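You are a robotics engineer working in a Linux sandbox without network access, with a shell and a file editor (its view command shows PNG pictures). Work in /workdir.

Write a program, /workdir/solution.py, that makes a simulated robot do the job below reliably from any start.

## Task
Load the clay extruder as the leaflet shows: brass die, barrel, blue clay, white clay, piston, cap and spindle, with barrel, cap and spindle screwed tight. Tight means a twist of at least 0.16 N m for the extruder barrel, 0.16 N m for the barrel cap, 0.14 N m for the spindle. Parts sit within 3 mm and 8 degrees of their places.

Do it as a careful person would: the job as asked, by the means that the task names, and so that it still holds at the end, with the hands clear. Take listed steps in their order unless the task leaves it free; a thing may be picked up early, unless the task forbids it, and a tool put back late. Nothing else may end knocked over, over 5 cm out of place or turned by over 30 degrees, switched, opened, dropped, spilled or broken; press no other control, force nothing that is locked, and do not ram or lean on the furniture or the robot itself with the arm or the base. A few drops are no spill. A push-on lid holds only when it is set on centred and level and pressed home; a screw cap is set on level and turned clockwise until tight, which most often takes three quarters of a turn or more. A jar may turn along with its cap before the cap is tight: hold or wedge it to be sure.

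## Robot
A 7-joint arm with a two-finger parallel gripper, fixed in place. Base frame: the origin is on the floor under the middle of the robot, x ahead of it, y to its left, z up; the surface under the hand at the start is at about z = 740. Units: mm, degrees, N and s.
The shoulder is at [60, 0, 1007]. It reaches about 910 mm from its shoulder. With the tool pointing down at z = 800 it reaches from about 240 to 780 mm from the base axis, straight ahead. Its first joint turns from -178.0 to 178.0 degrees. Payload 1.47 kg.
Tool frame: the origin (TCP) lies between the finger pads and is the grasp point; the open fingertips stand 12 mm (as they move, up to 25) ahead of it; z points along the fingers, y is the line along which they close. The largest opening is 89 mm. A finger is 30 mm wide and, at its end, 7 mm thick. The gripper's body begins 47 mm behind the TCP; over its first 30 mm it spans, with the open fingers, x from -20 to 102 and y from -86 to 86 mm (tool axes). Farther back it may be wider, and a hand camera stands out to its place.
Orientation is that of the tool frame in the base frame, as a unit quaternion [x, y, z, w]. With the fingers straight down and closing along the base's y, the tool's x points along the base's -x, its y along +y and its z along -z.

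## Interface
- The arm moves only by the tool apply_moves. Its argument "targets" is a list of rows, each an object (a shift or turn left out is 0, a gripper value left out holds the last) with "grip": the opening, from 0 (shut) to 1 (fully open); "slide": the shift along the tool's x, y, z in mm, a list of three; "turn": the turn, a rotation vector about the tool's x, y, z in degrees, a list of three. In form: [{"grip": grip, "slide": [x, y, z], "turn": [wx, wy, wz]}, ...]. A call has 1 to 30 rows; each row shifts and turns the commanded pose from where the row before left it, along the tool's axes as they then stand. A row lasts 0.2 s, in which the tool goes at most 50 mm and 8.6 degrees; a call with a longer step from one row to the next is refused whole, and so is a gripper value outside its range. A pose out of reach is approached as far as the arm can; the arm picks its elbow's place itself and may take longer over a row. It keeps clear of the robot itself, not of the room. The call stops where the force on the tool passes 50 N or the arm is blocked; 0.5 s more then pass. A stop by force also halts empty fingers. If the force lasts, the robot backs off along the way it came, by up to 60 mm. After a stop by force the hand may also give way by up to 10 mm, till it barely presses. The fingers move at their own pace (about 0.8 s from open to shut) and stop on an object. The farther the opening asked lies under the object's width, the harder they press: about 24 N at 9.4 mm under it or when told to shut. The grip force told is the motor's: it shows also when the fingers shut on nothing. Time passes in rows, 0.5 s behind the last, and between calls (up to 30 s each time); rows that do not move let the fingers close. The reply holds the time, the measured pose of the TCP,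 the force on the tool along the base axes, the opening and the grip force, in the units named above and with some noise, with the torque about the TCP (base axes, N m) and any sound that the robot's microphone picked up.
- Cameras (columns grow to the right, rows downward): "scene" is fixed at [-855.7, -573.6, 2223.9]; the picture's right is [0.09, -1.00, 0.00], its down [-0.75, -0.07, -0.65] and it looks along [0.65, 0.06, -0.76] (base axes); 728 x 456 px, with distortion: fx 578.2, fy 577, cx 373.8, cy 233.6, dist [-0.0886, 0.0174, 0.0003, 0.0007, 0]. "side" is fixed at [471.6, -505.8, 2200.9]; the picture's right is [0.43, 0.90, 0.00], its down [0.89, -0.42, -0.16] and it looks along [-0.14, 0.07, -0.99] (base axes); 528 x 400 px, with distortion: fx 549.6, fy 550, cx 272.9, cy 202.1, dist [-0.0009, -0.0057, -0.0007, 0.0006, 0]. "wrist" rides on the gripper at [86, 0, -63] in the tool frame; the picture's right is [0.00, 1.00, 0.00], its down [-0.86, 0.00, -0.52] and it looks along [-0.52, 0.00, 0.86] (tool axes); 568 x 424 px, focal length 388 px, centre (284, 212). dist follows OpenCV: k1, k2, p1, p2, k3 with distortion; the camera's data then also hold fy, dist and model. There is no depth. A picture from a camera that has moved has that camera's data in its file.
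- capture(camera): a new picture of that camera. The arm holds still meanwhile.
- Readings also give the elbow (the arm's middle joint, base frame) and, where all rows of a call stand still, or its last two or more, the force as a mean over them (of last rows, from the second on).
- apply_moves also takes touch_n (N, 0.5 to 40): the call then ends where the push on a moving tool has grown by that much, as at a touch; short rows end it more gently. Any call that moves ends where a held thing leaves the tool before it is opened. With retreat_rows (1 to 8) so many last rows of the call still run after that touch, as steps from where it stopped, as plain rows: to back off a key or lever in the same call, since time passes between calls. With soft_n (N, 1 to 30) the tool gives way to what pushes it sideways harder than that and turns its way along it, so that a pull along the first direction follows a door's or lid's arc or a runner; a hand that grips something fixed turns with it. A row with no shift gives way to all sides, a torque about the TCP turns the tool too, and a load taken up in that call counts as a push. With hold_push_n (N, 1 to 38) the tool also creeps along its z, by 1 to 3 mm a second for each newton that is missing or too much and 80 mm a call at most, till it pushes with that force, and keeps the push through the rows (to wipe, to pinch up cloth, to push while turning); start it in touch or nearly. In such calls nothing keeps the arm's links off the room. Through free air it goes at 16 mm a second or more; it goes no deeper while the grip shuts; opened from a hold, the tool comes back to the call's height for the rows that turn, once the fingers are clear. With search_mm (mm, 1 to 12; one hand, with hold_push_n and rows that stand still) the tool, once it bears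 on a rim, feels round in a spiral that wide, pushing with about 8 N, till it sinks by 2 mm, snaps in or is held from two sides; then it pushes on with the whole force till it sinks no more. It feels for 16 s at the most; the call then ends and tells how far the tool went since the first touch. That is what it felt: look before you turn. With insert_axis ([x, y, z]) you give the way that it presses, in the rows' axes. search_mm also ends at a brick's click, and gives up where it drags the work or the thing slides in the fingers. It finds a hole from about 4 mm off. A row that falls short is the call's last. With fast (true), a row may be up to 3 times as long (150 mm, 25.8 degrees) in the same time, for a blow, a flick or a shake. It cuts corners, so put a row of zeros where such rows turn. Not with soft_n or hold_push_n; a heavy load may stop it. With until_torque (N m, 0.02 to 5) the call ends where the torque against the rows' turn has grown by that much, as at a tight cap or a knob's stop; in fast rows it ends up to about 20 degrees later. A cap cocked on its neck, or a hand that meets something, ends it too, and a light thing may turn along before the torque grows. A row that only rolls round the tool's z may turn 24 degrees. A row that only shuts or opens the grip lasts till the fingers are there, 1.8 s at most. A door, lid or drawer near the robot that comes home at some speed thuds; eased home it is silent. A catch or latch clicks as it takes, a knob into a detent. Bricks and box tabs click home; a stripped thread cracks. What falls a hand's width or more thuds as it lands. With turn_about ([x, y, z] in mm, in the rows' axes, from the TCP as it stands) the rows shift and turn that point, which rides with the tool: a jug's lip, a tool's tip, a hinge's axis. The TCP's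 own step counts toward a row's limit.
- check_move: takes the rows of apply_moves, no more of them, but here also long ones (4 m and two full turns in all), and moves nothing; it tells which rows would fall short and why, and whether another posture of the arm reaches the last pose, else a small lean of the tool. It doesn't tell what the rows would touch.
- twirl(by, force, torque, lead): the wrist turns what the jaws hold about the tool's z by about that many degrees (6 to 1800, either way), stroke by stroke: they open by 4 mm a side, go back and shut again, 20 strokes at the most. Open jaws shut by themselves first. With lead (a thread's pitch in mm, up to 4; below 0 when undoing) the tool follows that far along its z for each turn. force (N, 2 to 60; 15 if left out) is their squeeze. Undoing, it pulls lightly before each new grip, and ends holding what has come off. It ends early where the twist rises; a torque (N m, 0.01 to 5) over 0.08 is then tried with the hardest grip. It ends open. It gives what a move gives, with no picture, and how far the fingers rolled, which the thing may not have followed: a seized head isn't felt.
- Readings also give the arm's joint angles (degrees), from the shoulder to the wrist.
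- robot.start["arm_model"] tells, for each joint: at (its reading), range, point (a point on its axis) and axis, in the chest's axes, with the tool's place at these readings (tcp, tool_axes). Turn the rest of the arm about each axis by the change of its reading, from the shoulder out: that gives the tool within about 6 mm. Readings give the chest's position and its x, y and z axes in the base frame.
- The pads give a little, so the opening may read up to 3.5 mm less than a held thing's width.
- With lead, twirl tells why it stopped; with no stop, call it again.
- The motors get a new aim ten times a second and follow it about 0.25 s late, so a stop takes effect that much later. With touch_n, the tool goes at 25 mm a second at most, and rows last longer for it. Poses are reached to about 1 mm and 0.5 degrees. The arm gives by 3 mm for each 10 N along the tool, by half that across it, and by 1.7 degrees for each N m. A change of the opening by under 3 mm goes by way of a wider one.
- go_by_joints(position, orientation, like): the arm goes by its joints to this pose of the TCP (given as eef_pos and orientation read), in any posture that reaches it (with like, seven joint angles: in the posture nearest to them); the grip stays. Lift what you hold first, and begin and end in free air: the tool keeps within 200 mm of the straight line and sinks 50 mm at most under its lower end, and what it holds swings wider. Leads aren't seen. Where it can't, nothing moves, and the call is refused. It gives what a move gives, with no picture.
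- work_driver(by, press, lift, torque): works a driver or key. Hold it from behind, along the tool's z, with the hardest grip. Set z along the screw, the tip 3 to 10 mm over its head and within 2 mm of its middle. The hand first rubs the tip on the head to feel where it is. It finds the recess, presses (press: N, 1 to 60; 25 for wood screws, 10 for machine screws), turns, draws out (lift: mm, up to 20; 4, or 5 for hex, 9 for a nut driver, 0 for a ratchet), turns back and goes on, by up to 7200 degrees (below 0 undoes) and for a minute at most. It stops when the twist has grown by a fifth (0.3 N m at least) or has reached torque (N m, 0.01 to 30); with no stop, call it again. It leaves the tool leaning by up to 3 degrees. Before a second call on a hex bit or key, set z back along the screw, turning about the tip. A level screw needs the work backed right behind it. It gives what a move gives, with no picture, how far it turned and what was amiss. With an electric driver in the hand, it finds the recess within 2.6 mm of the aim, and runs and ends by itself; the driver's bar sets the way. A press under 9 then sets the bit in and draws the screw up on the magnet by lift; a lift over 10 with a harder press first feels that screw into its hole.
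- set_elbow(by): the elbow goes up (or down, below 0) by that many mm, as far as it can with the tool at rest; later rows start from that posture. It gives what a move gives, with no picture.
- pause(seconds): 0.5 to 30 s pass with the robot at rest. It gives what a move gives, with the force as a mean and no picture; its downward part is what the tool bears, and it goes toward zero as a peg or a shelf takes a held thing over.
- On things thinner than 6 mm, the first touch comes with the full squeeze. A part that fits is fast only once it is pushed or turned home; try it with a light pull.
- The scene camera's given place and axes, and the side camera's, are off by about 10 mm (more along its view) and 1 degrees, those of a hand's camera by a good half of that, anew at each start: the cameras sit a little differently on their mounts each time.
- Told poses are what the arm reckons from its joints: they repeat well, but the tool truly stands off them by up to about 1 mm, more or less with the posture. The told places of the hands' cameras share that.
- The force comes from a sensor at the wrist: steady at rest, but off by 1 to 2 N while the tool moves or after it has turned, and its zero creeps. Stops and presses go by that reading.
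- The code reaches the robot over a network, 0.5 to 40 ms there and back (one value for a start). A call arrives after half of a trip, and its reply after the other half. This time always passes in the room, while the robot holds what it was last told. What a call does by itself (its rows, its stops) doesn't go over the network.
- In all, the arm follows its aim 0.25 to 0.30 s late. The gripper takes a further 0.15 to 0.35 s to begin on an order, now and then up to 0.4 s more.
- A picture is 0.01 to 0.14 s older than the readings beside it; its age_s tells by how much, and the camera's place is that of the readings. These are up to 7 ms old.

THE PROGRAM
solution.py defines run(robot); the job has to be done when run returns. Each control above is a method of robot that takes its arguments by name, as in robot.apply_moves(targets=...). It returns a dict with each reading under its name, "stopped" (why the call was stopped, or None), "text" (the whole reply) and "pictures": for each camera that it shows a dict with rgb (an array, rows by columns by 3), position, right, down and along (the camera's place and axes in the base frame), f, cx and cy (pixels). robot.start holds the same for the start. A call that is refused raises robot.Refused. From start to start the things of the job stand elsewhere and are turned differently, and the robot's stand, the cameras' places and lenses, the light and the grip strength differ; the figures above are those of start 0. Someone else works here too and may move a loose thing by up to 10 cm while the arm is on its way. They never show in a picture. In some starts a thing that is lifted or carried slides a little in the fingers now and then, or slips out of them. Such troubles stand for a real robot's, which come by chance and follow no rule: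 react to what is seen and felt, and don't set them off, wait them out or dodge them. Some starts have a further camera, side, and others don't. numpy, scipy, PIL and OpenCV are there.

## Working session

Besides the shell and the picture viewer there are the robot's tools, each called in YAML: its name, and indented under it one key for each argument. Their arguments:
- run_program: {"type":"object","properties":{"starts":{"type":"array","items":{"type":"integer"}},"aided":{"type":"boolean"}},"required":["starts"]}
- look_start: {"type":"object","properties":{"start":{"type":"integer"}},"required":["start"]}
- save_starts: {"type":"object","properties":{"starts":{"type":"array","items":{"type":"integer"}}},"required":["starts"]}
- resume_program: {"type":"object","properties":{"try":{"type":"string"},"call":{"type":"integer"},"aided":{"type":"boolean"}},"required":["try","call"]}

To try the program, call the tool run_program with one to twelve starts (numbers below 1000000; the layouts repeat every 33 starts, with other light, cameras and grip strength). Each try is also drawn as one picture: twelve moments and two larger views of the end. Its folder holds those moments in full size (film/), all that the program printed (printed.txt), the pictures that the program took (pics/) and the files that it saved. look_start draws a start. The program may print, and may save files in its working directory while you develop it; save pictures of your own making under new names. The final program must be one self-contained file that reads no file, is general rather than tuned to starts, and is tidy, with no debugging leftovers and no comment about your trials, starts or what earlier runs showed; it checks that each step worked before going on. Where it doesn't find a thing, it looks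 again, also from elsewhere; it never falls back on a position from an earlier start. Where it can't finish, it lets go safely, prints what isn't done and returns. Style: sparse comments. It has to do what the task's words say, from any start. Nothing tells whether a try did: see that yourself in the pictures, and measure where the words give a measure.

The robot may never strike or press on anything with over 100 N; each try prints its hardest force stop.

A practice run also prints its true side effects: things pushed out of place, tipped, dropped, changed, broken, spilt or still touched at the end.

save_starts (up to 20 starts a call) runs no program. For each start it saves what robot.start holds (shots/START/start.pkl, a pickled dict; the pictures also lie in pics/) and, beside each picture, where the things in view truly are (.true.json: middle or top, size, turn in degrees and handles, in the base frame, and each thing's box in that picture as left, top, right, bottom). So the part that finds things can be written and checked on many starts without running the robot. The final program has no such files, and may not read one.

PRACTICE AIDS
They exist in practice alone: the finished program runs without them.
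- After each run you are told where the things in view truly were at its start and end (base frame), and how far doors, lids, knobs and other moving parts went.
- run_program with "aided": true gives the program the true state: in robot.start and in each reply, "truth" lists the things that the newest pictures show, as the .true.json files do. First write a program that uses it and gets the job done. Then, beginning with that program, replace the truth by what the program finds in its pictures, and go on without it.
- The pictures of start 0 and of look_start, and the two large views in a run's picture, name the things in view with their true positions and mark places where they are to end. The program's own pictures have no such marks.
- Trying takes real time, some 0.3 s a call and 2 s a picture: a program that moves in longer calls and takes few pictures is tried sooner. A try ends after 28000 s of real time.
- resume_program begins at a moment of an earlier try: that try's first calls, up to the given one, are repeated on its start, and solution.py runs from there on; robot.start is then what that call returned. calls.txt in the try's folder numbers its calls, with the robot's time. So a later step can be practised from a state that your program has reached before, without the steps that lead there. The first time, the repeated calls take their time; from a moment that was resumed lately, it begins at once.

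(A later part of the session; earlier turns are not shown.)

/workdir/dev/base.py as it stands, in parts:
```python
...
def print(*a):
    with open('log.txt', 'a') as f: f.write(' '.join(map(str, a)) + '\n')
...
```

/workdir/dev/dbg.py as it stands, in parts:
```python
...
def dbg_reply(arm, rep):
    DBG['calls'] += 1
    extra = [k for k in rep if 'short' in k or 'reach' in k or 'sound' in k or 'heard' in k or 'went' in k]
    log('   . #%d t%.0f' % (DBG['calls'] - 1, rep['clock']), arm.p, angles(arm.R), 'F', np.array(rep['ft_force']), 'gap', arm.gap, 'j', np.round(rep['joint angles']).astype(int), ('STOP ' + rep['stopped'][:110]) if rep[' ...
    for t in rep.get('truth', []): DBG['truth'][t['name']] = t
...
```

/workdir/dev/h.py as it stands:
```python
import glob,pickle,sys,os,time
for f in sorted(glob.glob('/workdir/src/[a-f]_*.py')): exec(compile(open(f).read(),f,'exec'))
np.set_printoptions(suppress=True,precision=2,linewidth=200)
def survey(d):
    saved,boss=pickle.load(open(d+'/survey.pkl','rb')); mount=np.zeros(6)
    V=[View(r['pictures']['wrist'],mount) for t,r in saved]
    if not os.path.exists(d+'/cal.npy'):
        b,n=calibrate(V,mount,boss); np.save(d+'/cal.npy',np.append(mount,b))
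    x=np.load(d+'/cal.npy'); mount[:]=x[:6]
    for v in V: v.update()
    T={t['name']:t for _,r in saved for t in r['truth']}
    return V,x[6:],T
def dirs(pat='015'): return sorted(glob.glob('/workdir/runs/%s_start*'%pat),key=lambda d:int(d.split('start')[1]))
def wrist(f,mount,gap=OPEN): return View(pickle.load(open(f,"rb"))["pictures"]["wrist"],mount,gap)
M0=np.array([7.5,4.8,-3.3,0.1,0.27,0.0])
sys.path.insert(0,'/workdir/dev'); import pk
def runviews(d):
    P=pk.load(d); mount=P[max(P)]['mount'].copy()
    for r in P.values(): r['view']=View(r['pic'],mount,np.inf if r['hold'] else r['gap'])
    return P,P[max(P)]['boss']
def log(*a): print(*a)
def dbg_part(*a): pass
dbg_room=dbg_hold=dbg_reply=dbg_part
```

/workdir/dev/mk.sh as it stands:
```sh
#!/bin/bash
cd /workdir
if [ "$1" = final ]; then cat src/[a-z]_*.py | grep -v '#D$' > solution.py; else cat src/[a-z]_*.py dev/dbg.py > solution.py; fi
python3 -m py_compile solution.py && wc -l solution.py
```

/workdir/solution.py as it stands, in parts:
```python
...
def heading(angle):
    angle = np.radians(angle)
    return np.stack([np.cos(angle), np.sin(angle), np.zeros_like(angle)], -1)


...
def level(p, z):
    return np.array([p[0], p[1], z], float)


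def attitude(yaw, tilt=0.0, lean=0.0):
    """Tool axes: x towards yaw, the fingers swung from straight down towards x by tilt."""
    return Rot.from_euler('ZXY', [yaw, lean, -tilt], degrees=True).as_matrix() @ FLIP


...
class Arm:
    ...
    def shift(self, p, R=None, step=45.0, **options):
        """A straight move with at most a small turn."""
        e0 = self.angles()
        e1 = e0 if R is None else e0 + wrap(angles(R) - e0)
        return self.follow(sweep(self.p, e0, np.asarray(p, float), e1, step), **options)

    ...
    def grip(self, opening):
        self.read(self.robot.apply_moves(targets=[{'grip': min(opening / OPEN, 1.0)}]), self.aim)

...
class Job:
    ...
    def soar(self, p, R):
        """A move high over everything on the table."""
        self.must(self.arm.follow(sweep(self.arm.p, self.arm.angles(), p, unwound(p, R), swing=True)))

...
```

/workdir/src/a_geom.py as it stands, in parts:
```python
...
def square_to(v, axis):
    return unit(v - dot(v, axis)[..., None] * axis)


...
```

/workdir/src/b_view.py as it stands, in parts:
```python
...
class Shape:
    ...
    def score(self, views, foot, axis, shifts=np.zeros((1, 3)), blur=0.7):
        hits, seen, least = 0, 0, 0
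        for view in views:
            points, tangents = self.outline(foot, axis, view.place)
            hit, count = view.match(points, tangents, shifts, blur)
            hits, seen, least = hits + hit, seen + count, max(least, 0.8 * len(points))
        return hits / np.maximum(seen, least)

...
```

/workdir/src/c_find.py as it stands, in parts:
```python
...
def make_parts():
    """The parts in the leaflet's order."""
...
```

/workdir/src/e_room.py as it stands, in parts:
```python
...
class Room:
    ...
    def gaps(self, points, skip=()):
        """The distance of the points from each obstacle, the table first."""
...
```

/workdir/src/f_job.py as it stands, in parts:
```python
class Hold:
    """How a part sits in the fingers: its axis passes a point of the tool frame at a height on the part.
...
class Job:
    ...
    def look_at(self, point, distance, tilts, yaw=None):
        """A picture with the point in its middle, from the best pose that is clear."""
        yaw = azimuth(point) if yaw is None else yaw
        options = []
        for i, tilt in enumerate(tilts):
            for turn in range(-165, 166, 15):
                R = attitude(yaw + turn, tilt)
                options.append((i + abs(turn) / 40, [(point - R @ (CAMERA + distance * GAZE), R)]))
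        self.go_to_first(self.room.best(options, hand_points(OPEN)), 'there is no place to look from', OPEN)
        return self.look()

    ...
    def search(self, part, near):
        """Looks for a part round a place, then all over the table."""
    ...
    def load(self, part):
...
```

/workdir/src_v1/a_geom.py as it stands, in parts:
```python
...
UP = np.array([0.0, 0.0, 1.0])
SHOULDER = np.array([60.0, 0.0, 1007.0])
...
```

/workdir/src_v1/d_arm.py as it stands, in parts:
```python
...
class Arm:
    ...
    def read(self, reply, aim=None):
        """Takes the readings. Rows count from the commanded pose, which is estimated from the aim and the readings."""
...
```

```bash
cd /workdir; python3 - <<'E'
def sub(f,a,b):
    s=open(f).read(); assert s.count(a)==1,(f,a,s.count(a)); open(f,'w').write(s.replace(a,b))
f='src/f_job.py'
sub(f,'''        options = []
        for place, space in zip(spots, room.gaps(spots, [part])[1:].min(0)):
''','''        hands = spots + 110 * (UP - square_to(spots - SHOULDER, UP))
        options = []
        for place, space in zip(spots, room.gaps(np.array([spots, hands]), [part])[1:].min((0, 1))):
''')
E
python3 dev/t11.py 14 23 32 | grep spindle; dev/mk.sh; cat > dev/lg.sh <<'E'
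#!/bin/bash
# usage: lg.sh run [pattern]
for d in $(ls -d /workdir/runs/$1_start* | sort -t t -k3 -n); do echo "== $(basename $d) $(grep '^   \. #.* t[0-9]' $d/log.txt | tail -1 | awk '{print $2,$3}')"; grep -v '^   \. ' $d/log.txt | sed -n '/^calibrated/,$p' | grep -E "${2:-.}" | cut -c1-${3:-170}; done
E
chmod +x dev/lg.sh
```

```text
   plan spindle 7.9 [ 48. -15.   0.] theta -105 67 | put down spindle [646.36  60.55 762.8 ] [-0.99 -0.1   0.  ] | plan spindle 5.1 [ 6. 15. 12.] theta -75 67 | insert [-80. -75.   0.] top 1031 1.2s
   plan spindle 8.6 [42. -0.  0.] theta -90 26 | put down spindle [636.54 110.57 762.8 ] [-0.98 -0.19  0.  ] | plan spindle 5.2 [11. 15. 12.] theta -75 67 | insert [-90. -75.   0.] top 1031 1.0s
   plan spindle 10.8 [144.  -0. -15.] theta -90 26 | put down spindle [290.28 549.07 762.8 ] [-0.39 -0.92  0.  ] | plan spindle 5.2 [ 67.  15. -12.] theta -75 67 | insert [100. -75.   0.] top 1031 1.1s
1230 solution.py
```

run_program:
  starts: [0,1,3,21]
  aided: true

```text
start 0: the program ran to its end; ended at 571 s after 187 calls; force stops 0; side effects: none; picture: runs/018_start0/film.png
truly, at the start (base frame, mm): brass die middle [545.0, -170.0, 774.0], turned -123.0 degrees; blue clay slug middle [147.0, -578.0, 753.0], turned 19.0 degrees; white clay slug middle [264.0, -420.0, 753.0], turned 57.0 degrees; piston middle [652.0, -251.0, 751.0], turned -67.0 degrees; extruder barrel middle [538.0, -466.0, 792.0], turned -28.0 degrees; barrel cap middle [295.0, -258.0, 755.0], turned -50.0 degrees; spindle middle [361.0, -171.0, 763.0], turned 138.0 degrees; black die middle [518.0, -212.0, 774.0], turned -123.0 degrees; leaflet middle [200.0, -740.0, 873.0], turned -136.0 degrees; die rack middle [532.0, -191.0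, 758.0], turned -123.0 degrees
truly, at the end (base frame, mm): brass die middle [307.0, -372.0, 812.0], turned 114.0 degrees; blue clay slug middle [308.0, -371.0, 837.0], turned 77.0 degrees; white clay slug middle [308.0, -372.0, 864.0], turned 132.0 degrees; piston middle [308.0, -372.0, 889.0], turned -100.0 degrees; extruder barrel middle [308.0, -371.0, 853.0], turned -41.0 degrees; barrel cap middle [308.0, -371.0, 906.0], turned -171.0 degrees; spindle middle [307.0, -371.0, 945.0], turned -82.0 degrees; black die middle [518.0, -212.0, 774.0], turned -123.0 degrees; die rack middle [531.0, -191.0, 758.0], turned -123.0 degrees; leaflet middle [200.0, -740.0, 873.0], turned -136.0 degrees

start 1: the program ran to its end; ended at 646 s after 227 calls; force stops 0; side effects: none; picture: runs/018_start1/film.png
truly, at the start (base frame, mm): brass die middle [285.0, 514.0, 774.0], turned -29.0 degrees; blue clay slug middle [306.0, 326.0, 753.0], turned 5.0 degrees; white clay slug middle [542.0, 177.0, 753.0], turned 87.0 degrees; piston middle [428.0, 152.0, 751.0], turned -96.0 degrees; extruder barrel middle [412.0, 361.0, 792.0], turned -137.0 degrees; barrel cap middle [562.0, 431.0, 755.0], turned 146.0 degrees; spindle middle [630.0, 367.0, 763.0], turned 126.0 degrees; steel die middle [241.0, 538.0, 774.0], turned -29.0 degrees; black die middle [329.0, 490.0, 774.0], turned -29.0 degrees; die rack middle [307.0, 502.0, 758.0], turned -29.0 degrees
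truly, at the end (base frame, mm): brass die middle [512.0, 307.0, 812.0], turned -140.0 degrees; blue clay slug middle [512.0, 308.0, 837.0], turned -10.0 degrees; white clay slug middle [511.0, 308.0, 864.0], turned 149.0 degrees; piston middle [513.0, 307.0, 889.0], turned -89.0 degrees; extruder barrel middle [513.0, 308.0, 853.0], turned -161.0 degrees; barrel cap middle [513.0, 308.0, 906.0], turned 125.0 degrees; spindle middle [513.0, 307.0, 945.0], turned 31.0 degrees; black die middle [329.0, 490.0, 774.0], turned -29.0 degrees; die rack middle [307.0, 502.0, 758.0], turned -29.0 degrees; leaflet middle [835.0, 172.0, 873.0], turned -30.0 degrees

start 3: the program crashed; ended at 561 s after 267 calls; force stops 3, the hardest at 50 N; side effects: ext cap is still touched; picture: runs/018_start3/film.png
truly, at the start (base frame, mm): brass die middle [472.0, -338.0, 774.0], turned -139.0 degrees; blue clay slug middle [35.0, -544.0, 753.0], turned 145.0 degrees; white clay slug middle [183.0, -535.0, 753.0], turned -32.0 degrees; piston middle [305.0, -277.0, 751.0], turned 100.0 degrees; extruder barrel middle [74.0, -467.0, 792.0], turned 148.0 degrees; barrel cap middle [479.0, -559.0, 755.0], turned -17.0 degrees; spindle middle [123.0, -604.0, 763.0], turned 130.0 degrees
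truly, at the end (base frame, mm): brass die middle [237.0, -513.0, 812.0], turned 109.0 degrees; blue clay slug middle [238.0, -513.0, 837.0], turned 173.0 degrees; white clay slug middle [237.0, -511.0, 864.0], turned 113.0 degrees; piston middle [236.0, -513.0, 889.0], turned 70.0 degrees; extruder barrel middle [237.0, -513.0, 853.0], turned 167.0 degrees; barrel cap middle [237.0, -513.0, 906.0], turned -29.0 degrees; spindle middle [123.0, -604.0, 763.0], turned 130.0 degrees; leaflet middle [130.0, -870.0, 873.0], turned -131.0 degrees; black die middle [434.0, -370.0, 774.0], turned -139.0 degrees; die rack middle [453.0, -354.0, 758.0], turned -139.0 degrees; steel die middle [510.0, -305.0, 774.0], turned -139.0 degrees
Traceback (most recent call last):
  File "solution.py", line 1192, in run
    job.load(part)
    ~~~~~~~~^^^^^^
  File "solution.py", line 1185, in load
    raise Trouble(failure)
<run_path>.Trouble: stopped in row 10: the force on the tool passed its limit at 50 N (the readings are from after the stop); the commanded pose is now the measured one

start 21: the program crashed; ended at 234 s after 138 calls; force stops 0; side effects: ext die brass is still touched; picture: runs/018_start21/film.png
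truly, at the start (base frame, mm): brass die middle [410.0, 752.0, 774.0], turned -57.0 degrees; blue clay slug middle [578.0, 194.0, 753.0], turned -116.0 degrees; white clay slug middle [383.0, 445.0, 753.0], turned 109.0 degrees; piston middle [445.0, 508.0, 751.0], turned -142.0 degrees; extruder barrel middle [540.0, 363.0, 792.0], turned 28.0 degrees; barrel cap middle [736.0, 151.0, 755.0], turned 39.0 degrees; spindle middle [266.0, 557.0, 763.0], turned -104.0 degrees; leaflet middle [821.0, 345.0, 873.0], turned -39.0 degrees
truly, at the end (base frame, mm): brass die middle [512.0, 449.0, 853.0], turned 98.0 degrees; blue clay slug middle [578.0, 194.0, 753.0], turned -116.0 degrees; white clay slug middle [383.0, 445.0, 753.0], turned 109.0 degrees; piston middle [445.0, 508.0, 751.0], turned -142.0 degrees; extruder barrel middle [540.0, 363.0, 792.0], turned 28.0 degrees; barrel cap middle [736.0, 151.0, 755.0], turned 39.0 degrees; spindle middle [266.0, 557.0, 763.0], turned -104.0 degrees; black die middle [437.0, 710.0, 774.0], turned -57.0 degrees; die rack middle [424.0, 731.0, 758.0], turned -57.0 degrees; leaflet middle [821.0, 345.0, 873.0], turned -39.0 degrees; steel die middle [383.0, 794.0, 774.0], turned -57.0 degrees
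Traceback (most recent call last):
  File "solution.py", line 1192, in run
    job.load(part)
    ~~~~~~~~^^^^^^
  File "solution.py", line 1185, in load
    raise Trouble(failure)
<run_path>.Trouble: it has slid in the fingers
```

```bash
cd /workdir; dev/lg.sh 018 'TROUBLE|see_|touch|searched|twirl|sunk|in place|put down|confirm' 110
```

```text
== 018_start0 #186 t571
confirm brass die 0.45 [1.  0.6 0. ]
see_offset brass die [-0.8 -0.6  0. ] 0.36
see_slide brass die [-0.4  1.2  0.4  0.6] score 0.33 null 0.09
touch brass die depth 15.0 of 14.0
in place brass die seat -0.8 score 0.38
confirm barrel 0.44 [0.8 0.  0. ]
see_offset barrel [-0.2  0.6  0. ] 0.35
see_slide barrel [-0.5 -0.3  0.2  0.9] score 0.34 null 0.21
touch barrel depth 0.0 of 5.0
searched barrel depth 4.7
twirl 1050.0 7 down 7.6 None
twirl 11.0 2 down 7.5 the twist at the wrist rose to the torque asked for
in place barrel seat -0.7 score 0.44
confirm blue clay 0.62 [ 0.2 -1.5  0. ]
see_offset blue clay [-0. -0.  0.] 0.39
see_slide blue clay [-0.2 -0.1 -0.7  1.1] score 0.33 null 0.13
touch blue clay depth 9.4 of 9.8
sunk blue clay score 0.46 [-0.7799999713897705, 0.1599999964237213, -0.4399999976158142] [ 0.3  2.  36.4]
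confirm white clay 0.47 [ 0.2 -0.3  0. ]
see_offset white clay [-0.6 -0.   0.1] 0.30
see_slide white clay [-0.6 -0.6 -0.3  1. ] score 0.38 null 0.11
touch white clay depth 9.0 of 9.2
sunk white clay score 0.51 [-0.2199999988079071, 0.029999999329447746, -0.10999999940395355] [ 1.3 -0.8 63.4]
confirm piston 0.44 [ 0.1 -0.3  0. ]
see_offset piston [1.  0.6 0. ] 0.32
see_slide piston [ 3.2 -0.5  1.6  0.8] score 0.35 null 0.24
touch piston depth 9.5 of 9.3
sunk piston score 0.48 [0.09000000357627869, -0.28999999165534973, 0.38999998569488525] [ 0.2 -0.  85.4]
confirm cap 0.47 [ 0.3 -0.3  0. ]
see_offset cap [-0.6 -0.6  0. ] 0.26
see_slide cap [-0.6 -1.   1.1  0.6] score 0.28 null 0.20
touch cap depth -1.3 of 5.0
searched cap depth 4.3
twirl 1050.0 7 down 8.0 None
twirl 21.0 2 down 7.8 the twist at the wrist rose to the torque asked for
in place cap seat +0.5 score 0.46
confirm spindle 0.34 [1.1 1.1 0. ]
see_offset spindle [-0.2 -0.  -0.1] 0.26
see_slide spindle [ 0.5 -0.2  0.   0.6] score 0.23 null 0.17
touch spindle depth 1.9 of 4.0
searched spindle depth 1.9
twirl 1050.0 7 down 9.9 None
twirl 363.0 5 down 13.1 the twist at the wrist rose to the torque asked for
in place spindle seat +4.4 score 0.18
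== 018_start1 #226 t646
confirm brass die 0.47 [0.6 0.6 0. ]
see_offset brass die [-0.2  0.6 -0. ] 0.34
see_slide brass die [3.8 1.6 1.4 0.2] score 0.36 null 0.07
touch brass die depth 12.7 of 14.0
in place brass die seat -1.6 score 0.47
confirm barrel 0.40 [-0.4  0.4  0. ]
see_offset barrel [-0.4  0.3 -0. ] 0.36
see_slide barrel [-3.3 18.7 -0.   0.3] score 0.17 null 0.14
touch barrel depth -7.6 of 5.0
searched barrel depth -0.8
TROUBLE barrel it does not go in
put down barrel [628.   23.7 740. ] [0. 0. 1.]
confirm barrel 0.34 [-4.2  0.9  0. ]
see_offset barrel [-1. -0. -0.] 0.28
see_slide barrel [-0.3  3.1  1.3  0.1] score 0.35 null 0.20
touch barrel depth 1.8 of 5.0
searched barrel depth 3.0
twirl 1050.0 7 down 8.1 None
twirl 10.0 2 down 8.2 the twist at the wrist rose to the torque asked for
in place barrel seat +0.5 score 0.39
confirm blue clay 0.54 [-0.3  0.7  0. ]
see_offset blue clay [ 0.4  0.3 -0. ] 0.31
see_slide blue clay [-0.1  0.3 -0.3 -0. ] score 0.34 null 0.33
touch blue clay depth 10.4 of 10.6
sunk blue clay score 0.40 [-0.800000011920929, 0.20000000298023224, -0.5199999809265137] [-2.3  0.9 36.4]
confirm white clay 0.47 [-0.3 -0.1  0. ]
see_offset white clay [ 1.6 -0.6 -0. ] 0.30
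see_slide white clay [-3.6  0.4 -1.9  0.3] score 0.33 null 0.13
touch white clay depth 9.6 of 9.5
sunk white clay score 0.47 [-0.2800000011920929, 0.05999999865889549, -0.20999999344348907] [-2.8  0.3 63.4]
confirm piston 0.47 [-1.2  0.   0. ]
see_offset piston [ 1.6 -0.   0. ] 0.33
see_slide piston [-0.   3.   0.2  0.3] score 0.38 null 0.16
touch piston depth 13.0 of 13.3
sunk piston score 0.48 [0.14000000059604645, -0.23000000417232513, 0.3400000035762787] [-0.6 -1.6 85.4]
confirm cap 0.35 [-0.7 -0.6  0. ]
see_offset cap [-0.2  0.3  0. ] 0.25
see_slide cap [-0.2  0.2  0.4  0.2] score 0.32 null 0.21
touch cap depth -0.1 of 5.0
searched cap depth 5.1
twirl 1060.0 7 down 7.2 None
twirl 11.0 2 down 6.7 the twist at the wrist rose to the torque asked for
in place cap seat +1.5 score 0.42
confirm spindle 0.37 [-2.6  1.8  0. ]
see_offset spindle [-0. -0.  0.] 0.31
put down spindle [697.3 -28.1 762.8] [-0.9  0.5  0. ]
confirm spindle 0.36 [-0.6 -3.1  0. ]
see_offset spindle [-0.  -0.9 -0. ] 0.22
see_slide spindle [ 0.9 -0.6 -0.1  0.4] score 0.27 null 0.21
touch spindle depth 3.8 of 4.0
twirl 1050.0 7 down 8.7 None
twirl 393.0 5 down 10.7 the twist at the wrist rose to the torque asked for
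in place spindle seat -7.5 score 0.10
== 018_start3 #267 t561
confirm brass die 0.43 [ 0.5 -0.3  0. ]
see_offset brass die [-0.4 -0.9  0. ] 0.32
see_slide brass die [ 2.7 -0.1  1.2  0.1] score 0.33 null 0.28
touch brass die depth 13.3 of 14.0
in place brass die seat -3.1 score 0.38
confirm barrel 0.37 [ 0.3 -0.7  0. ]
see_offset barrel [-0.   0.3 -0. ] 0.27
see_slide barrel [-0.  -2.4  0.1 -0. ] score 0.36 null 0.31
touch barrel depth 2.1 of 5.0
searched barrel depth 2.2
TROUBLE barrel it does not go in
put down barrel [ 435.4 -144.5  740. ] [0. 0. 1.]
confirm barrel 0.39 [-0.1  0.3  0. ]
see_offset barrel [-0.2 -0.  -0. ] 0.29
see_slide barrel [ 0.3 -2.   1.1  0.2] score 0.33 null 0.28
touch barrel depth 2.4 of 5.0
searched barrel depth 2.5
TROUBLE barrel it does not go in
put down barrel [ 435.3 -145.   740. ] [0. 0. 1.]
confirm barrel 0.39 [-1.2  1.3  0. ]
see_offset barrel [-0.4 -0.   0. ] 0.30
see_slide barrel [-0.6 -1.6 -0.   0.2] score 0.34 null 0.30
touch barrel depth 2.8 of 5.0
searched barrel depth 2.8
twirl 1060.0 7 down 7.9 None
twirl 1.0 2 down 7.9 the twist at the wrist rose to the torque asked for
in place barrel seat -0.6 score 0.37
confirm blue clay 0.05 [-8.7  9.8  0. ]
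confirm blue clay 0.54 [ 0.3 -0.2  0. ]
see_offset blue clay [-0.6  0.3  0. ] 0.32
see_slide blue clay [-6.  -0.2  0.   0.5] score 0.34 null 0.22
see_slide blue clay [ 1.8 -0.4  0.   0. ] score 0.34 null 0.29
touch blue clay depth 7.8 of 8.1
sunk blue clay score 0.43 [-0.7200000286102295, 0.1599999964237213, -0.4300000071525574] [ 0.2  0.6 36.4]
confirm white clay 0.35 [-0.5 -0.7  0. ]
see_offset white clay [-1.2  0.3  0.3] 0.28
see_slide white clay [ 0.1 -0.5 -0.1 -0. ] score 0.36 null 0.26
touch white clay depth 9.0 of 9.6
sunk white clay score 0.51 [-0.17000000178813934, 0.05000000074505806, -0.10000000149011612] [-1.8 -1.1 63.4]
confirm piston 0.42 [ 1.  -0.3  0. ]
see_offset piston [0.6 0.3 0. ] 0.29
see_slide piston [ 0.  -1.4  1.1 -0.1] score 0.33 null 0.29
touch piston depth 7.4 of 8.2
sunk piston score 0.49 [0.07999999821186066, -0.46000000834465027, 0.30000001192092896] [-1.2 -0.5 85.4]
confirm cap 0.36 [0.7 0.6 0. ]
see_offset cap [-0.8  0.6 -0. ] 0.14
see_slide cap [-0.2 -1.6  1.3  0.3] score 0.32 null 0.16
touch cap depth 3.2 of 5.0
searched cap depth 3.3
twirl 1050.0 7 down 5.8 None
twirl 11.0 2 down 5.8 the twist at the wrist rose to the torque asked for
in place cap seat +0.9 score 0.45
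confirm spindle 0.27 [ 1.9 -0.1  0. ]
TROUBLE spindle the fingers met something
TROUBLE spindle stopped in row 10: the force on the tool passed its limit at 50 N (the readings are from after
confirm spindle 0.28 [0.8 0.  0. ]
TROUBLE spindle the fingers met something
TROUBLE spindle stopped in row 10: the force on the tool passed its limit at 50 N (the readings are from after
confirm spindle 0.29 [-1.6 -1.6  0. ]
TROUBLE spindle the fingers met something
TROUBLE spindle stopped in row 10: the force on the tool passed its limit at 50 N (the readings are from after
== 018_start21 #136 t233
confirm brass die 0.58 [-1.6 -1.   0. ]
see_offset brass die [-0.8 -0.6 -0.6] 0.37
see_slide brass die [ 2.4 -3.2  0.3 -0.3] score 0.61 null 0.37
TROUBLE brass die it has slid in the fingers
put down brass die [425.2 365.4 740. ] [0. 0. 1.]
confirm brass die 0.34 [1.  0.3 0. ]
see_offset brass die [ 0.6  0.3 -0. ] 0.23
see_slide brass die [ 3.  -3.2  1.4 -0.9] score 0.38 null 0.13
TROUBLE brass die it has slid in the fingers
put down brass die [143.7 646.5 740. ] [0. 0. 1.]
confirm brass die 0.33 [-0.1  1.   0. ]
see_offset brass die [-1.  -0.3 -0. ] 0.24
see_slide brass die [ 3.2 -3.2  1.6 -1. ] score 0.36 null 0.14
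TROUBLE brass die it has slid in the fingers
put down brass die [143.9 647.1 740. ] [0. 0. 1.]
confirm brass die 0.35 [ 1.  -0.9  0. ]
see_offset brass die [-0.2  0.3  0. ] 0.25
see_slide brass die [ 3.2 -0.4  1.7 -0.8] score 0.39 null 0.23
touch brass die depth 10.2 of 13.8
searched brass die depth 11.1
TROUBLE brass die it does not go in
put down brass die [427.1 365.1 740. ] [0. 0. 1.]
confirm brass die 0.35 [-2.7 -0.9  0. ]
see_offset brass die [ 0.2 -0.6 -0. ] 0.23
see_slide brass die [ 2.7 -3.3  1.7 -0.9] score 0.35 null 0.13
TROUBLE brass die it has slid in the fingers
put down brass die [144.1 647.6 740. ] [0. 0. 1.]
confirm brass die 0.33 [0.8 0.6 0. ]
see_offset brass die [-1.  -0.6 -0. ] 0.23
see_slide brass die [ 3.2 -2.8  1.3 -1.3] score 0.35 null 0.14
TROUBLE brass die it has slid in the fingers
```

```bash
cd /workdir
grep -E "HOLD|see_|touch|searched" runs/018_start1/log.txt | sed -n '7,24p;37,43p' | cut -c1-150; echo; grep -A14 "plan spindle" runs/018_start3/log.txt | head -24 | cut -c1-200; grep -E "HOLD|see_|touch|searched|plan" runs/018_start21/log.txt | head -8 | cut -c1-150
```

```text
touch brass die depth 12.7 of 14.0
  HOLD brass die [513.0, 308.0, 815.0] tilt 3 mine 0.3 err(tool) [-0.3  0.5  1.6] off axis [-0.8  0.6]
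  HOLD barrel [413.0, 361.0, 793.0] tilt 0 mine 0.2 err(tool) [ 0.1 -0.2  0.5] off axis [-100.8   53.6]
see_offset barrel [-0.4  0.3 -0. ] 0.36
  HOLD barrel [413.0, 361.0, 793.0] tilt 0 mine 0.2 err(tool) [-0.3 -0.2  0.5] off axis [-100.8   53.6]
see_slide barrel [-3.3 18.7 -0.   0.3] score 0.17 null 0.14
  HOLD barrel [514.0, 309.0, 870.0] tilt 3 mine 3.2 err(tool) [-0.4  1.  -4.4] off axis [0.2 1.6]
  HOLD barrel [514.0, 309.0, 877.0] tilt 6 mine 0.0 err(tool) [-1.3  0.9 -6. ] off axis [0.2 1.6]
touch barrel depth -7.6 of 5.0
  HOLD barrel [514.0, 309.0, 868.0] tilt 6 mine 0.2 err(tool) [-1.5  0.5 -6.1] off axis [0.2 1.6]
   . #77 t142 [520.2 308.6 925.9] [35.4 -3.6  1.1] F [-0.8 -0.2  0.2] gap 40.0 j [26 21  9 96 -2 67  0] STOP stopped in row 5: it sank and bears again
searched barrel depth -0.8
  HOLD barrel [517.0, 309.0, 863.0] tilt 5 mine 1.2 err(tool) [-0.5  0.9 -4.3] off axis [3.2 1.6]
  HOLD barrel [623.0, 25.0, 793.0] tilt 0 mine 0.2 err(tool) [0.8 0.2 0.5] off axis [ 109.2 -282.4]
see_offset barrel [-1. -0. -0.] 0.28
  HOLD barrel [623.0, 25.0, 793.0] tilt 0 mine 0.2 err(tool) [-0.2  0.2  0.5] off axis [ 109.2 -282.4]
see_slide barrel [-0.3  3.1  1.3  0.1] score 0.35 null 0.20
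  HOLD barrel [515.0, 308.0, 889.0] tilt 1 mine 0.0 err(tool) [ 0.5  0.8 -2.3] off axis [1.2 0.6]
touch blue clay depth 10.4 of 10.6
  HOLD blue clay [513.0, 308.0, 909.0] tilt 0 mine 0.1 err(tool) [0.7 0.4 0.9] off axis [-0.8  0.6]
  HOLD white clay [542.0, 177.0, 753.0] tilt 0 mine 0.3 err(tool) [ 0.2  0.6 -0.5] off axis [  28.2 -130.4]
see_offset white clay [ 1.6 -0.6 -0. ] 0.30
  HOLD white clay [542.0, 177.0, 753.0] tilt 0 mine 0.3 err(tool) [ 1.8  0.6 -0.5] off axis [  28.2 -130.4]
see_slide white clay [-3.6  0.4 -1.9  0.3] score 0.33 null 0.13
  HOLD white clay [512.0, 307.0, 946.0] tilt 0 mine 3.2 err(tool) [0.4 0.2 0.3] off axis [-1.8 -0.4]

plan spindle 6.1 [-141.   15.    0.] theta -75 67
   . #224 picture 57
confirm spindle 0.27 [ 1.9 -0.1  0. ]
  TRUE spindle [123.0, -604.0, 763.0] tilt 90 yaw 130.0 err [1.1 1.3 0. ] 0.0
   . #225 t483 [ 166.7 -569.9  848.4] [-140.1   12.8    0.9] F [-1.5  0.8  2.2] gap 66.8 j [  57  -39 -124  104  -53   58   97] STOP stopped in row 1: the force on the tool changed by as much as was a
   . #226 t484 [ 176.6 -561.5  896.6] [-140.3   13.5    0.9] F [-0.2  0.  -0.4] gap 66.8 j [  55  -34 -119  103  -48   62   95]   
TROUBLE spindle the fingers met something
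   . #227 t485 [ 124.7 -608.2 1052.4] [-147.3   31.3   -0.1] F [-0.5  0.2  0.1] gap 88.8 j [  64  -28 -122   84  -55   82   94]   
   . #228 picture 58
   . #229 t489 [  54.7 -612.4 1051.9] [-27.2  30.8  -0.2] F [-0.5  0.1 -0.3] gap 88.8 j [ 24 -57 -87  86 -37  71 -44]   
   . #230 picture 59
   . #231 t491 [  88.8 -590.  1051.6] [-87.5  31.2  -0.5] F [-0.2  0.2  0. ] gap 88.8 j [  9 -23 -88 112 -39  41  26]   
   . #232 picture 60
find spindle [(0.3, ([  88.6, -631.9,  763. ])), (0.19, ([ 225.9, -472.7,  763. ])), (0.15, ([ 285.9, -542.7,  763. ]))]
  TRUE spindle [123.0, -604.0, 763.0] tilt 90 yaw 130.0 err [-0.7  0.4  0. ] 0.0
--
plan spindle 6.6 [-140.   15.    0.] theta -75 67
   . #241 picture 64
confirm spindle 0.28 [0.8 0.  0. ]
  TRUE spindle [123.0, -604.0, 763.0] tilt 90 yaw 130.0 err [1.5 1.  0. ] 0.0
   . #242 t514 [ 168.4 -569.5  848.7] [-139.2   13.2    0.8] F [ 0.6 -0.2 -0.3] gap 66.8 j [  62  -35 -130  104  -48   55   94] STOP stopped in row 1: the force on the tool changed by as much as was a
   . #243 t515 [ 176.7 -561.5  896.6] [-139.5   13.5    0.8] F [ 0.5 -0.1 -0.3] gap 66.8 j [  60  -30 -125  104  -44   60   92]   
TROUBLE spindle the fingers met something
   . #244 t516 [ 124.8 -609.5 1051.8] [-147.2   31.1   -0.3] F [ 0.  -0.3  0.4] gap 88.8 j [  69  -26 -131   84  -51   79   92]   
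plan brass die 8.1 [95. 40.  0.] theta 40 52
  HOLD brass die [410.0, 752.0, 774.0] tilt 0 mine 0.3 err(tool) [0.3 0.4 0.2] off axis [-102.7  302.3]
see_offset brass die [-0.8 -0.6 -0.6] 0.37
  HOLD brass die [410.0, 752.0, 774.0] tilt 0 mine 0.3 err(tool) [-0.5  0.4 -0.4] off axis [-102.7  302.3]
see_slide brass die [ 2.4 -3.2  0.3 -0.3] score 0.61 null 0.37
  HOLD brass die [512.0, 450.0, 853.0] tilt 0 mine 2.4 err(tool) [ 1.7 -0.1 -3.5] off axis [-0.7  0.3]
plan brass die 0.8 [95. -0.  0.] theta 0 52
  HOLD brass die [427.0, 365.0, 752.0] tilt 1 mine 0.3 err(tool) [ 0.7 -0.1 -0. ] off axis [-85.7 -84.7]
```

View /workdir/runs/018_start3/film.png

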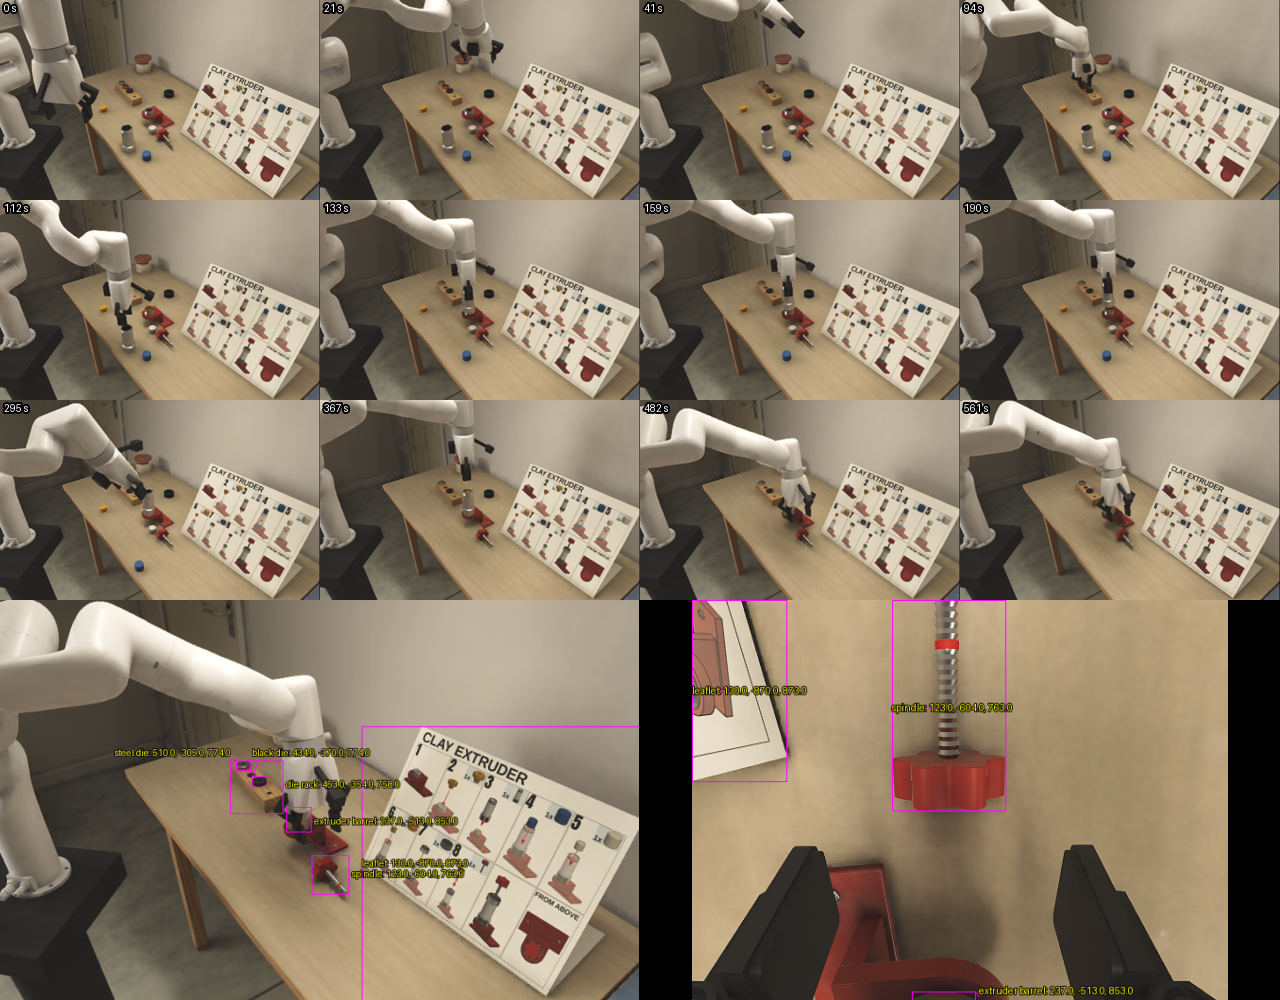

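```bash
cd /workdir
grep -n -B8 "plan spindle" runs/018_start3/log.txt | head -12 | cut -c1-170
cat > dev/e8.py <<'E'
def run(robot):
    job = Job(robot); arm = job.arm; boss = np.array([236.7, -512.4, 0])
    log('elbow', arm.reply['elbow'], arm.reply['joint angles'])
    arm.shift(level(arm.p, 1080))
    for by in (60, 60):
        arm.read(robot.set_elbow(by=by)); log('elbow', arm.reply['elbow'], arm.reply['joint angles'], arm.reply['text'][-200:].replace('\n', ' '))
    arm.grip(46)
    out = heading(118.0)   # from the extruder towards free table
    for d in (180, 150, 120, 90):
        R = attitude(118 + 180 + d)
        far = boss + out * 135
        job.soar(level(far, 1080), R)
        for zt in (-60, -88, -112, -130):
            z = 902 + zt
            arm.shift(level(far, z), R, touch_n=8)
            st = arm.shift(level(boss + out * 45, z), R, step=2.5, touch_n=2)
            q = arm.R.T @ (level(boss + out * 26, 902) - arm.p)
            log('PROBE dir', d, 'zt', zt, 'rim at', q, 'dist %.1f' % (np.linalg.norm((arm.p - boss)[:2]) - 26), bool(st))
            arm.shift(level(far, z), R)
        arm.shift(level(far, 1080))
E
cat src/[a-z]_*.py dev/dbg.py dev/e8.py > solution.py
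```

```text
311-   . #219 t475 [ 236.9 -512.4  919.8] [-65.7  -0.3   0.3] F [ 0.4  0.2 -0.2] gap 64.8 j [  49  -45 -101  101  -46   75   24] STOP the twist at the wrist rose to the t
312-twirl 11.0 2 down 5.8 the twist at the wrist rose to the torque asked for
313-   . #220 t477 [ 236.3 -511.7  980. ] [-65.7  -0.3   0.3] F [ 0.4  0.4 -0.3] gap 64.8 j [ 48 -42 -97  95 -42  82  22]   
314-   . #221 t478 [ 238.4 -516.6  999.4] [-71.    0.1   0.3] F [ 0.3  0.2 -0.5] gap 88.8 j [ 50 -40 -98  92 -40  83  26]   
315-   . #222 picture 56
316-in place cap seat +0.9 score 0.45
317-  TRUE cap [237.0, -513.0, 906.0] tilt 0 yaw -29.0 err [-0.3  0.7  0. ] 
318-   . #223 t482 [ 165.1 -569.6  849. ] [-140.4   13.6    0.5] F [-3.   3.4 15.4] gap 66.8 j [  58  -39 -124  104  -53   59   98]   
319:plan spindle 6.1 [-141.   15.    0.] theta -75 67
--
337-   . #235 picture 61
338-   . #236 t504 [  53.1 -613.5 1051. ] [-27.5  30.7  -0.1] F [-0.3  0.2  0. ] gap 88.8 j [ 24 -52 -92  86 -31  68 -47]   
```

resume_program:
  try: "018_start3"
  call: 221

```text
start 3: the program ran to its end; ended at 676 s after 63 calls; force stops 0; side effects: none; picture: runs/019_start3/film.png
truly, at the start (base frame, mm): brass die middle [472.0, -338.0, 774.0], turned -139.0 degrees; blue clay slug middle [35.0, -544.0, 753.0], turned 145.0 degrees; white clay slug middle [183.0, -535.0, 753.0], turned -32.0 degrees; piston middle [305.0, -277.0, 751.0], turned 100.0 degrees; extruder barrel middle [74.0, -467.0, 792.0], turned 148.0 degrees; barrel cap middle [479.0, -559.0, 755.0], turned -17.0 degrees; spindle middle [123.0, -604.0, 763.0], turned 130.0 degrees
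truly, at the end (base frame, mm): brass die middle [237.0, -513.0, 812.0], turned 109.0 degrees; blue clay slug middle [238.0, -513.0, 837.0], turned 173.0 degrees; white clay slug middle [237.0, -511.0, 864.0], turned 113.0 degrees; piston middle [236.0, -513.0, 889.0], turned 70.0 degrees; extruder barrel middle [237.0, -513.0, 853.0], turned 167.0 degrees; barrel cap middle [237.0, -513.0, 906.0], turned -29.0 degrees; spindle middle [123.0, -604.0, 763.0], turned 130.0 degrees; black die middle [434.0, -370.0, 774.0], turned -139.0 degrees; die rack middle [453.0, -354.0, 758.0], turned -139.0 degrees
```

```bash
cd /workdir; ls -d runs/019*; grep -E "elbow|PROBE" runs/019*/log.txt | cut -c1-260
```

```text
runs/019_start3
elbow [-27.0, -182.0, 1226.1] [49.6, -40.3, -97.7, 92.0, -40.0, 83.3, 26.0]
elbow [53.0, -137.1, 1271.1] [70.3, -19.8, -130.6, 80.2, -14.9, 86.8, 9.7] 14.9, 86.8, 9.7] elbow: [53.0, -137.1, 1271.1] out of reach, approached as far as the arm can: row 1 chest position: [0.0, -0.0, 1007.1] chest axes: [[1.0, 0.0, 0.0], [0.0, 1.0, 0.0], [
elbow [79.1, -124.0, 1277.0] [88.6, -15.5, -154.9, 80.5, -6.4, 85.5, 4.3] -6.4, 85.5, 4.3] elbow: [79.1, -124.0, 1277.0] out of reach, approached as far as the arm can: row 1 chest position: [0.0, -0.0, 1007.1] chest axes: [[1.0, 0.0, 0.0], [0.0, 1.0, 0.0], [0
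PROBE dir 180 zt -60 rim at [-23.3  -0.1 -59.5] dist 23.1 True
PROBE dir 180 zt -88 rim at [-54.4  -1.2 -87.9] dist 54.5 True
PROBE dir 180 zt -112 rim at [ -54.2    0.  -111.7] dist 54.3 True
PROBE dir 180 zt -130 rim at [ -49.2    0.2 -129.9] dist 48.4 True
PROBE dir 150 zt -60 rim at [-26.7  14.7 -59.6] dist 30.4 True
PROBE dir 150 zt -88 rim at [-44.1  25.4 -88.4] dist 50.5 True
PROBE dir 150 zt -112 rim at [ -42.8   25.6 -112.7] dist 50.7 True
PROBE dir 150 zt -130 rim at [ -39.3   21.6 -130.4] dist 44.6 True
PROBE dir 120 zt -60 rim at [-23.5  40.8 -59.7] dist 47.1 True
PROBE dir 120 zt -88 rim at [-24.5  39.4 -87.3] dist 46.4 True
PROBE dir 120 zt -112 rim at [ -23.4   39.8 -112.9] dist 46.1 True
PROBE dir 120 zt -130 rim at [ -23.2   39.2 -130.3] dist 45.6 True
PROBE dir 90 zt -60 rim at [  1.   71.6 -60.6] dist 71.8 True
PROBE dir 90 zt -88 rim at [ -0.2  66.1 -87.6] dist 66.0 True
PROBE dir 90 zt -112 rim at [  -0.3   66.2 -111.9] dist 65.9 True
PROBE dir 90 zt -130 rim at [   0.4   70.2 -130.5] dist 70.4 True
```

```bash
cd /workdir
python3 - <<'E'
import pickle,re,glob,numpy as np
m=pickle.load(open('/workdir/shots/3/start.pkl','rb'))['arm_model']; print([j['range'] for j in m['joints']] if 'joints' in m else m)
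for d in sorted(glob.glob('/workdir/runs/018*')):
    L=[l for l in open(d+'/log.txt') if not l.startswith('   . ')]
    J=np.array([[int(x) for x in re.search(r'j \[(.*?)\]',l).group(1).split()] for l in open(d+'/log.txt') if ' j [' in l])
    print(d[-7:],J.min(0),J.max(0),sum('OUTOF' in l for l in open(d+'/log.txt')))
    out=[]
    for i,l in enumerate(L):
        if l.startswith('see_offset'):
            e=lambda s: re.search(r'err\(tool\) \[(.*?)\]',s).group(1).split()
            out.append('%s %s>%s'%(l.split()[1][:4],e(L[i-1])[0],e(L[i+1])[0]))
    print('  ',' | '.join(out))
E
cat > dev/t16.py <<'E'
exec(open('/workdir/dev/h.py').read())
TN={'barrel': 'extruder barrel', 'blue clay': 'blue clay slug', 'white clay': 'white clay slug', 'cap': 'barrel cap'}
LEN = {'brass die': 24, 'barrel': 105, 'blue clay': 27, 'white clay': 27, 'piston': 22, 'cap': 30, 'spindle': 88}
D={p.name:p for p in make_parts()}
def cases(pat):
    for d in sorted(glob.glob('/workdir/runs/'+pat)):
        P,b=runviews(os.path.basename(d)); first=None
        for n,r in P.items():
            if not r['hold']: first=None; continue
            part=D[r['hold'][0]]; t=[t for t in r['truth'] or [] if t['name']==TN.get(part.name,part.name)]
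            if first is None: first=r; hold=Hold(part,*r['hold'][1:]); continue
            if not t: continue
            e=r['R'].T@(t[0]['centre']-r['p'])-(hold.foot+hold.axis*LEN[part.name]/2)
            yield os.path.basename(d),n,first,r,hold,np.array([-e@hold.axis,e@hold.across,t[0]['tilt']])
if __name__=='__main__':
  for d,n,first,r,hold,true in cases(sys.argv[1]):
    v=r['view']; S=np.arange(-3,36,0.25); out=''
    for blur in (2.0,1.2):
        steps=np.array([(a,b) for a in S for b in (-0.6,0,0.6)])
        sc=hold.part.shape.score([v],r['p']+r['R']@hold.foot,r['R']@hold.axis,steps@[-hold.axis,[0,1,0]]@r['R'].T,blur).reshape(-1,3).max(1)
        i=sc.argmax(); out+=' | %5.1f %.2f second %.2f'%(S[i],sc[i],sc[np.abs(S-S[i])>3].max())
    print(d,n,'%-10s th %3.0f'%(hold.part.name,hold.tilt),true.round(1),out)
E
python3 dev/t16.py '018*'
```

```text
{'at': [-118.0, -2.09, 0.09, 103.44, -0.01, 78.66, 62.02], 'range': [[-175.0, 175.0], [-116.0, 118.0], [-175.0, 175.0], [-3.0, 181.0], [-175.0, 175.0], [-95.0, 178.0], [-175.0, 175.0]], 'point': [[60.0, 0.0, 0.0], [60.0, 0.0, 0.0], [65.0, 9.4, 292.8], [40.4, -36.9, 294.7], [-123.9, -347.1, 303.3], [-123.9, -347.1, 303.3], [-159.5, -414.3, 206.3]], 'axis': [[0.0, 0.0, 1.0], [0.8829, -0.4695, 0.0], [0.0171, 0.0322, 0.9993], [0.8837, -0.4681, -0.0001], [-0.459, -0.8664, -0.1968], [0.8837, -0.4681, -0.0002], [-0.0001, 0.0002, -1.0]], 'slides': [False, False, False, False, False, False, False], 'tcp': [-159.5, -414.3, 56.5], 'tool_axes': [[-1.0, -0.0012, 0.0001], [-0.0012, 1.0, 0.0002], [-0.0001, 0.0002, -1.0]]}
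_start0 [ -90  -34  -66   64  -37   19 -135] [ 16  49  19 157  31 115 152] 0
   bras -1.>-1.8 | barr -0.5>-0.7 | blue 0.9>0.9 | whit 1.7>1.1 | pist -1.5>-0.5 | cap -1.2>-1.8 | spin -0.6>-0.8
_start1 [ -47  -26  -10   62 -118   16 -147] [ 82  57  60 144  31 108 161] 0
   bras -2.2>-2.4 | barr 0.1>-0.3 | barr 0.8>-0.2 | blue -0.2>0.2 | whit 0.2>1.8 | pist -1.2>0.4 | cap -0.5>-0.7 | spin 0.3>0.3 | spin 0.4>0.4
start21 [-111  -55    1   21  -59   20 -142] [ 50  76 153 129  37 116 148] 2
   bras 0.3>-0.5 | bras 0.7>1.3 | bras 2.6>1.6 | bras 1.3>1.1 | bras 1.2>1.4 | bras 2.3>1.3
_start3 [-155  -68 -140   50  -55   19 -137] [108  32  66 149  53 100 166] 0
   bras -0.4>-0.8 | barr 0.4>0.4 | barr -0.>-0.2 | barr 0.>-0.4 | blue 0.3>-0.3 | whit 1.5>0.3 | pist -0.2>0.4 | cap -0.3>-1.1
018_start0 22 brass die  th   0 [0.5 0.2 0. ]  |   1.0 0.39 second 0.15 |   1.0 0.32 second 0.10
018_start0 26 barrel     th   0 [-0.4  0.6  0. ]  |  -0.8 0.40 second 0.34 |  -0.8 0.32 second 0.27
018_start0 30 blue clay  th   0 [-0.2 -1.2  0. ]  |  -0.8 0.32 second 0.16 |  -1.0 0.25 second 0.13
018_start0 34 white clay th  -8 [-0.1 -1.4  0. ]  |  -1.5 0.37 second 0.21 |  -1.5 0.29 second 0.17
018_start0 38 piston     th   0 [-0.  1.  0.]  |   1.8 0.40 second 0.31 |   3.0 0.29 second 0.21
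018_start0 42 cap        th   0 [-0.3  0.7  0. ]  |  -0.8 0.31 second 0.13 |  -0.8 0.27 second 0.10
018_start0 46 spindle    th -60 [ 1.6 -0.6  0. ]  |  -0.2 0.29 second 0.24 |  -0.2 0.23 second 0.19
018_start1 23 brass die  th   0 [0.6 1.5 0. ]  |   2.0 0.36 second 0.18 |   1.8 0.30 second 0.15
018_start1 27 barrel     th   0 [24.1  1.2  4. ]  |  26.8 0.38 second 0.37 |  26.5 0.28 second 0.28
018_start1 30 barrel     th   0 [ 5.4 -0.1  1. ]  |   3.5 0.40 second 0.36 |   4.2 0.35 second 0.29
018_start1 34 blue clay  th   0 [-0.   0.1  0. ]  |   0.5 0.36 second 0.24 |   0.5 0.33 second 0.19
018_start1 38 white clay th   0 [ 0.1 -0.6  0. ]  |   0.5 0.36 second 0.23 |   0.5 0.31 second 0.18
018_start1 42 piston     th   0 [3.7 0.5 0. ]  |   5.0 0.40 second 0.26 |   4.5 0.29 second 0.21
018_start1 46 cap        th   0 [0.4 0.1 0. ]  |   0.2 0.33 second 0.12 |   0.2 0.29 second 0.09
018_start1 52 spindle    th -45 [-0.8 -0.6  0. ]  |  -0.5 0.36 second 0.33 |  -0.5 0.26 second 0.24
018_start21 22 brass die  th  40 [-0.5 -0.3  0. ]  |  -3.0 0.49 second 0.39 |  -3.0 0.35 second 0.27
018_start21 25 brass die  th   0 [-0.4 -0.9  1. ]  |  -2.2 0.38 second 0.23 |  -2.2 0.32 second 0.16
018_start21 28 brass die  th   0 [-0.4 -2.9  0. ]  |  -3.0 0.38 second 0.18 |  -3.0 0.27 second 0.13
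018_start21 31 brass die  th   0 [ 2.8 -1.6  1. ]  |   0.2 0.41 second 0.21 |   0.0 0.35 second 0.16
018_start21 34 brass die  th   0 [ 0.3 -0.5  1. ]  |  -2.2 0.37 second 0.19 |  -2.5 0.29 second 0.14
018_start21 37 brass die  th   0 [ 0.7 -2.6  0. ]  |  -3.0 0.36 second 0.16 |  -3.0 0.27 second 0.10
018_start3 24 brass die  th   0 [0.5 0.1 0. ]  |   0.0 0.34 second 0.14 |  -0.2 0.27 second 0.11
018_start3 28 barrel     th   0 [-0.2 -0.4  0. ]  |  -2.5 0.38 second 0.34 |  -2.2 0.34 second 0.27
018_start3 31 barrel     th   0 [-0.1 -0.6  0. ]  |  -1.2 0.36 second 0.32 |  -1.0 0.31 second 0.25
018_start3 34 barrel     th   0 [ 0.6 -0.7  0. ]  |  -1.8 0.37 second 0.32 |  -1.5 0.31 second 0.26
018_start3 42 blue clay  th   0 [0.8 0.2 0. ]  |  -0.2 0.34 second 0.18 |  -0.2 0.30 second 0.15
018_start3 43 blue clay  th   0 [ 0.3 -0.7  6. ]  |  -0.8 0.33 second 0.17 |  -0.8 0.29 second 0.14
018_start3 47 white clay th -16 [-0.2 -1.7  0. ]  |  -1.2 0.35 second 0.10 |  -1.2 0.29 second 0.09
018_start3 51 piston     th   0 [-0.1  0.8  0. ]  |   0.5 0.39 second 0.27 |   1.2 0.28 second 0.19
018_start3 55 cap        th   0 [-0.7  0.7  0. ]  |  -1.2 0.32 second 0.13 |  -1.2 0.27 second 0.09
```

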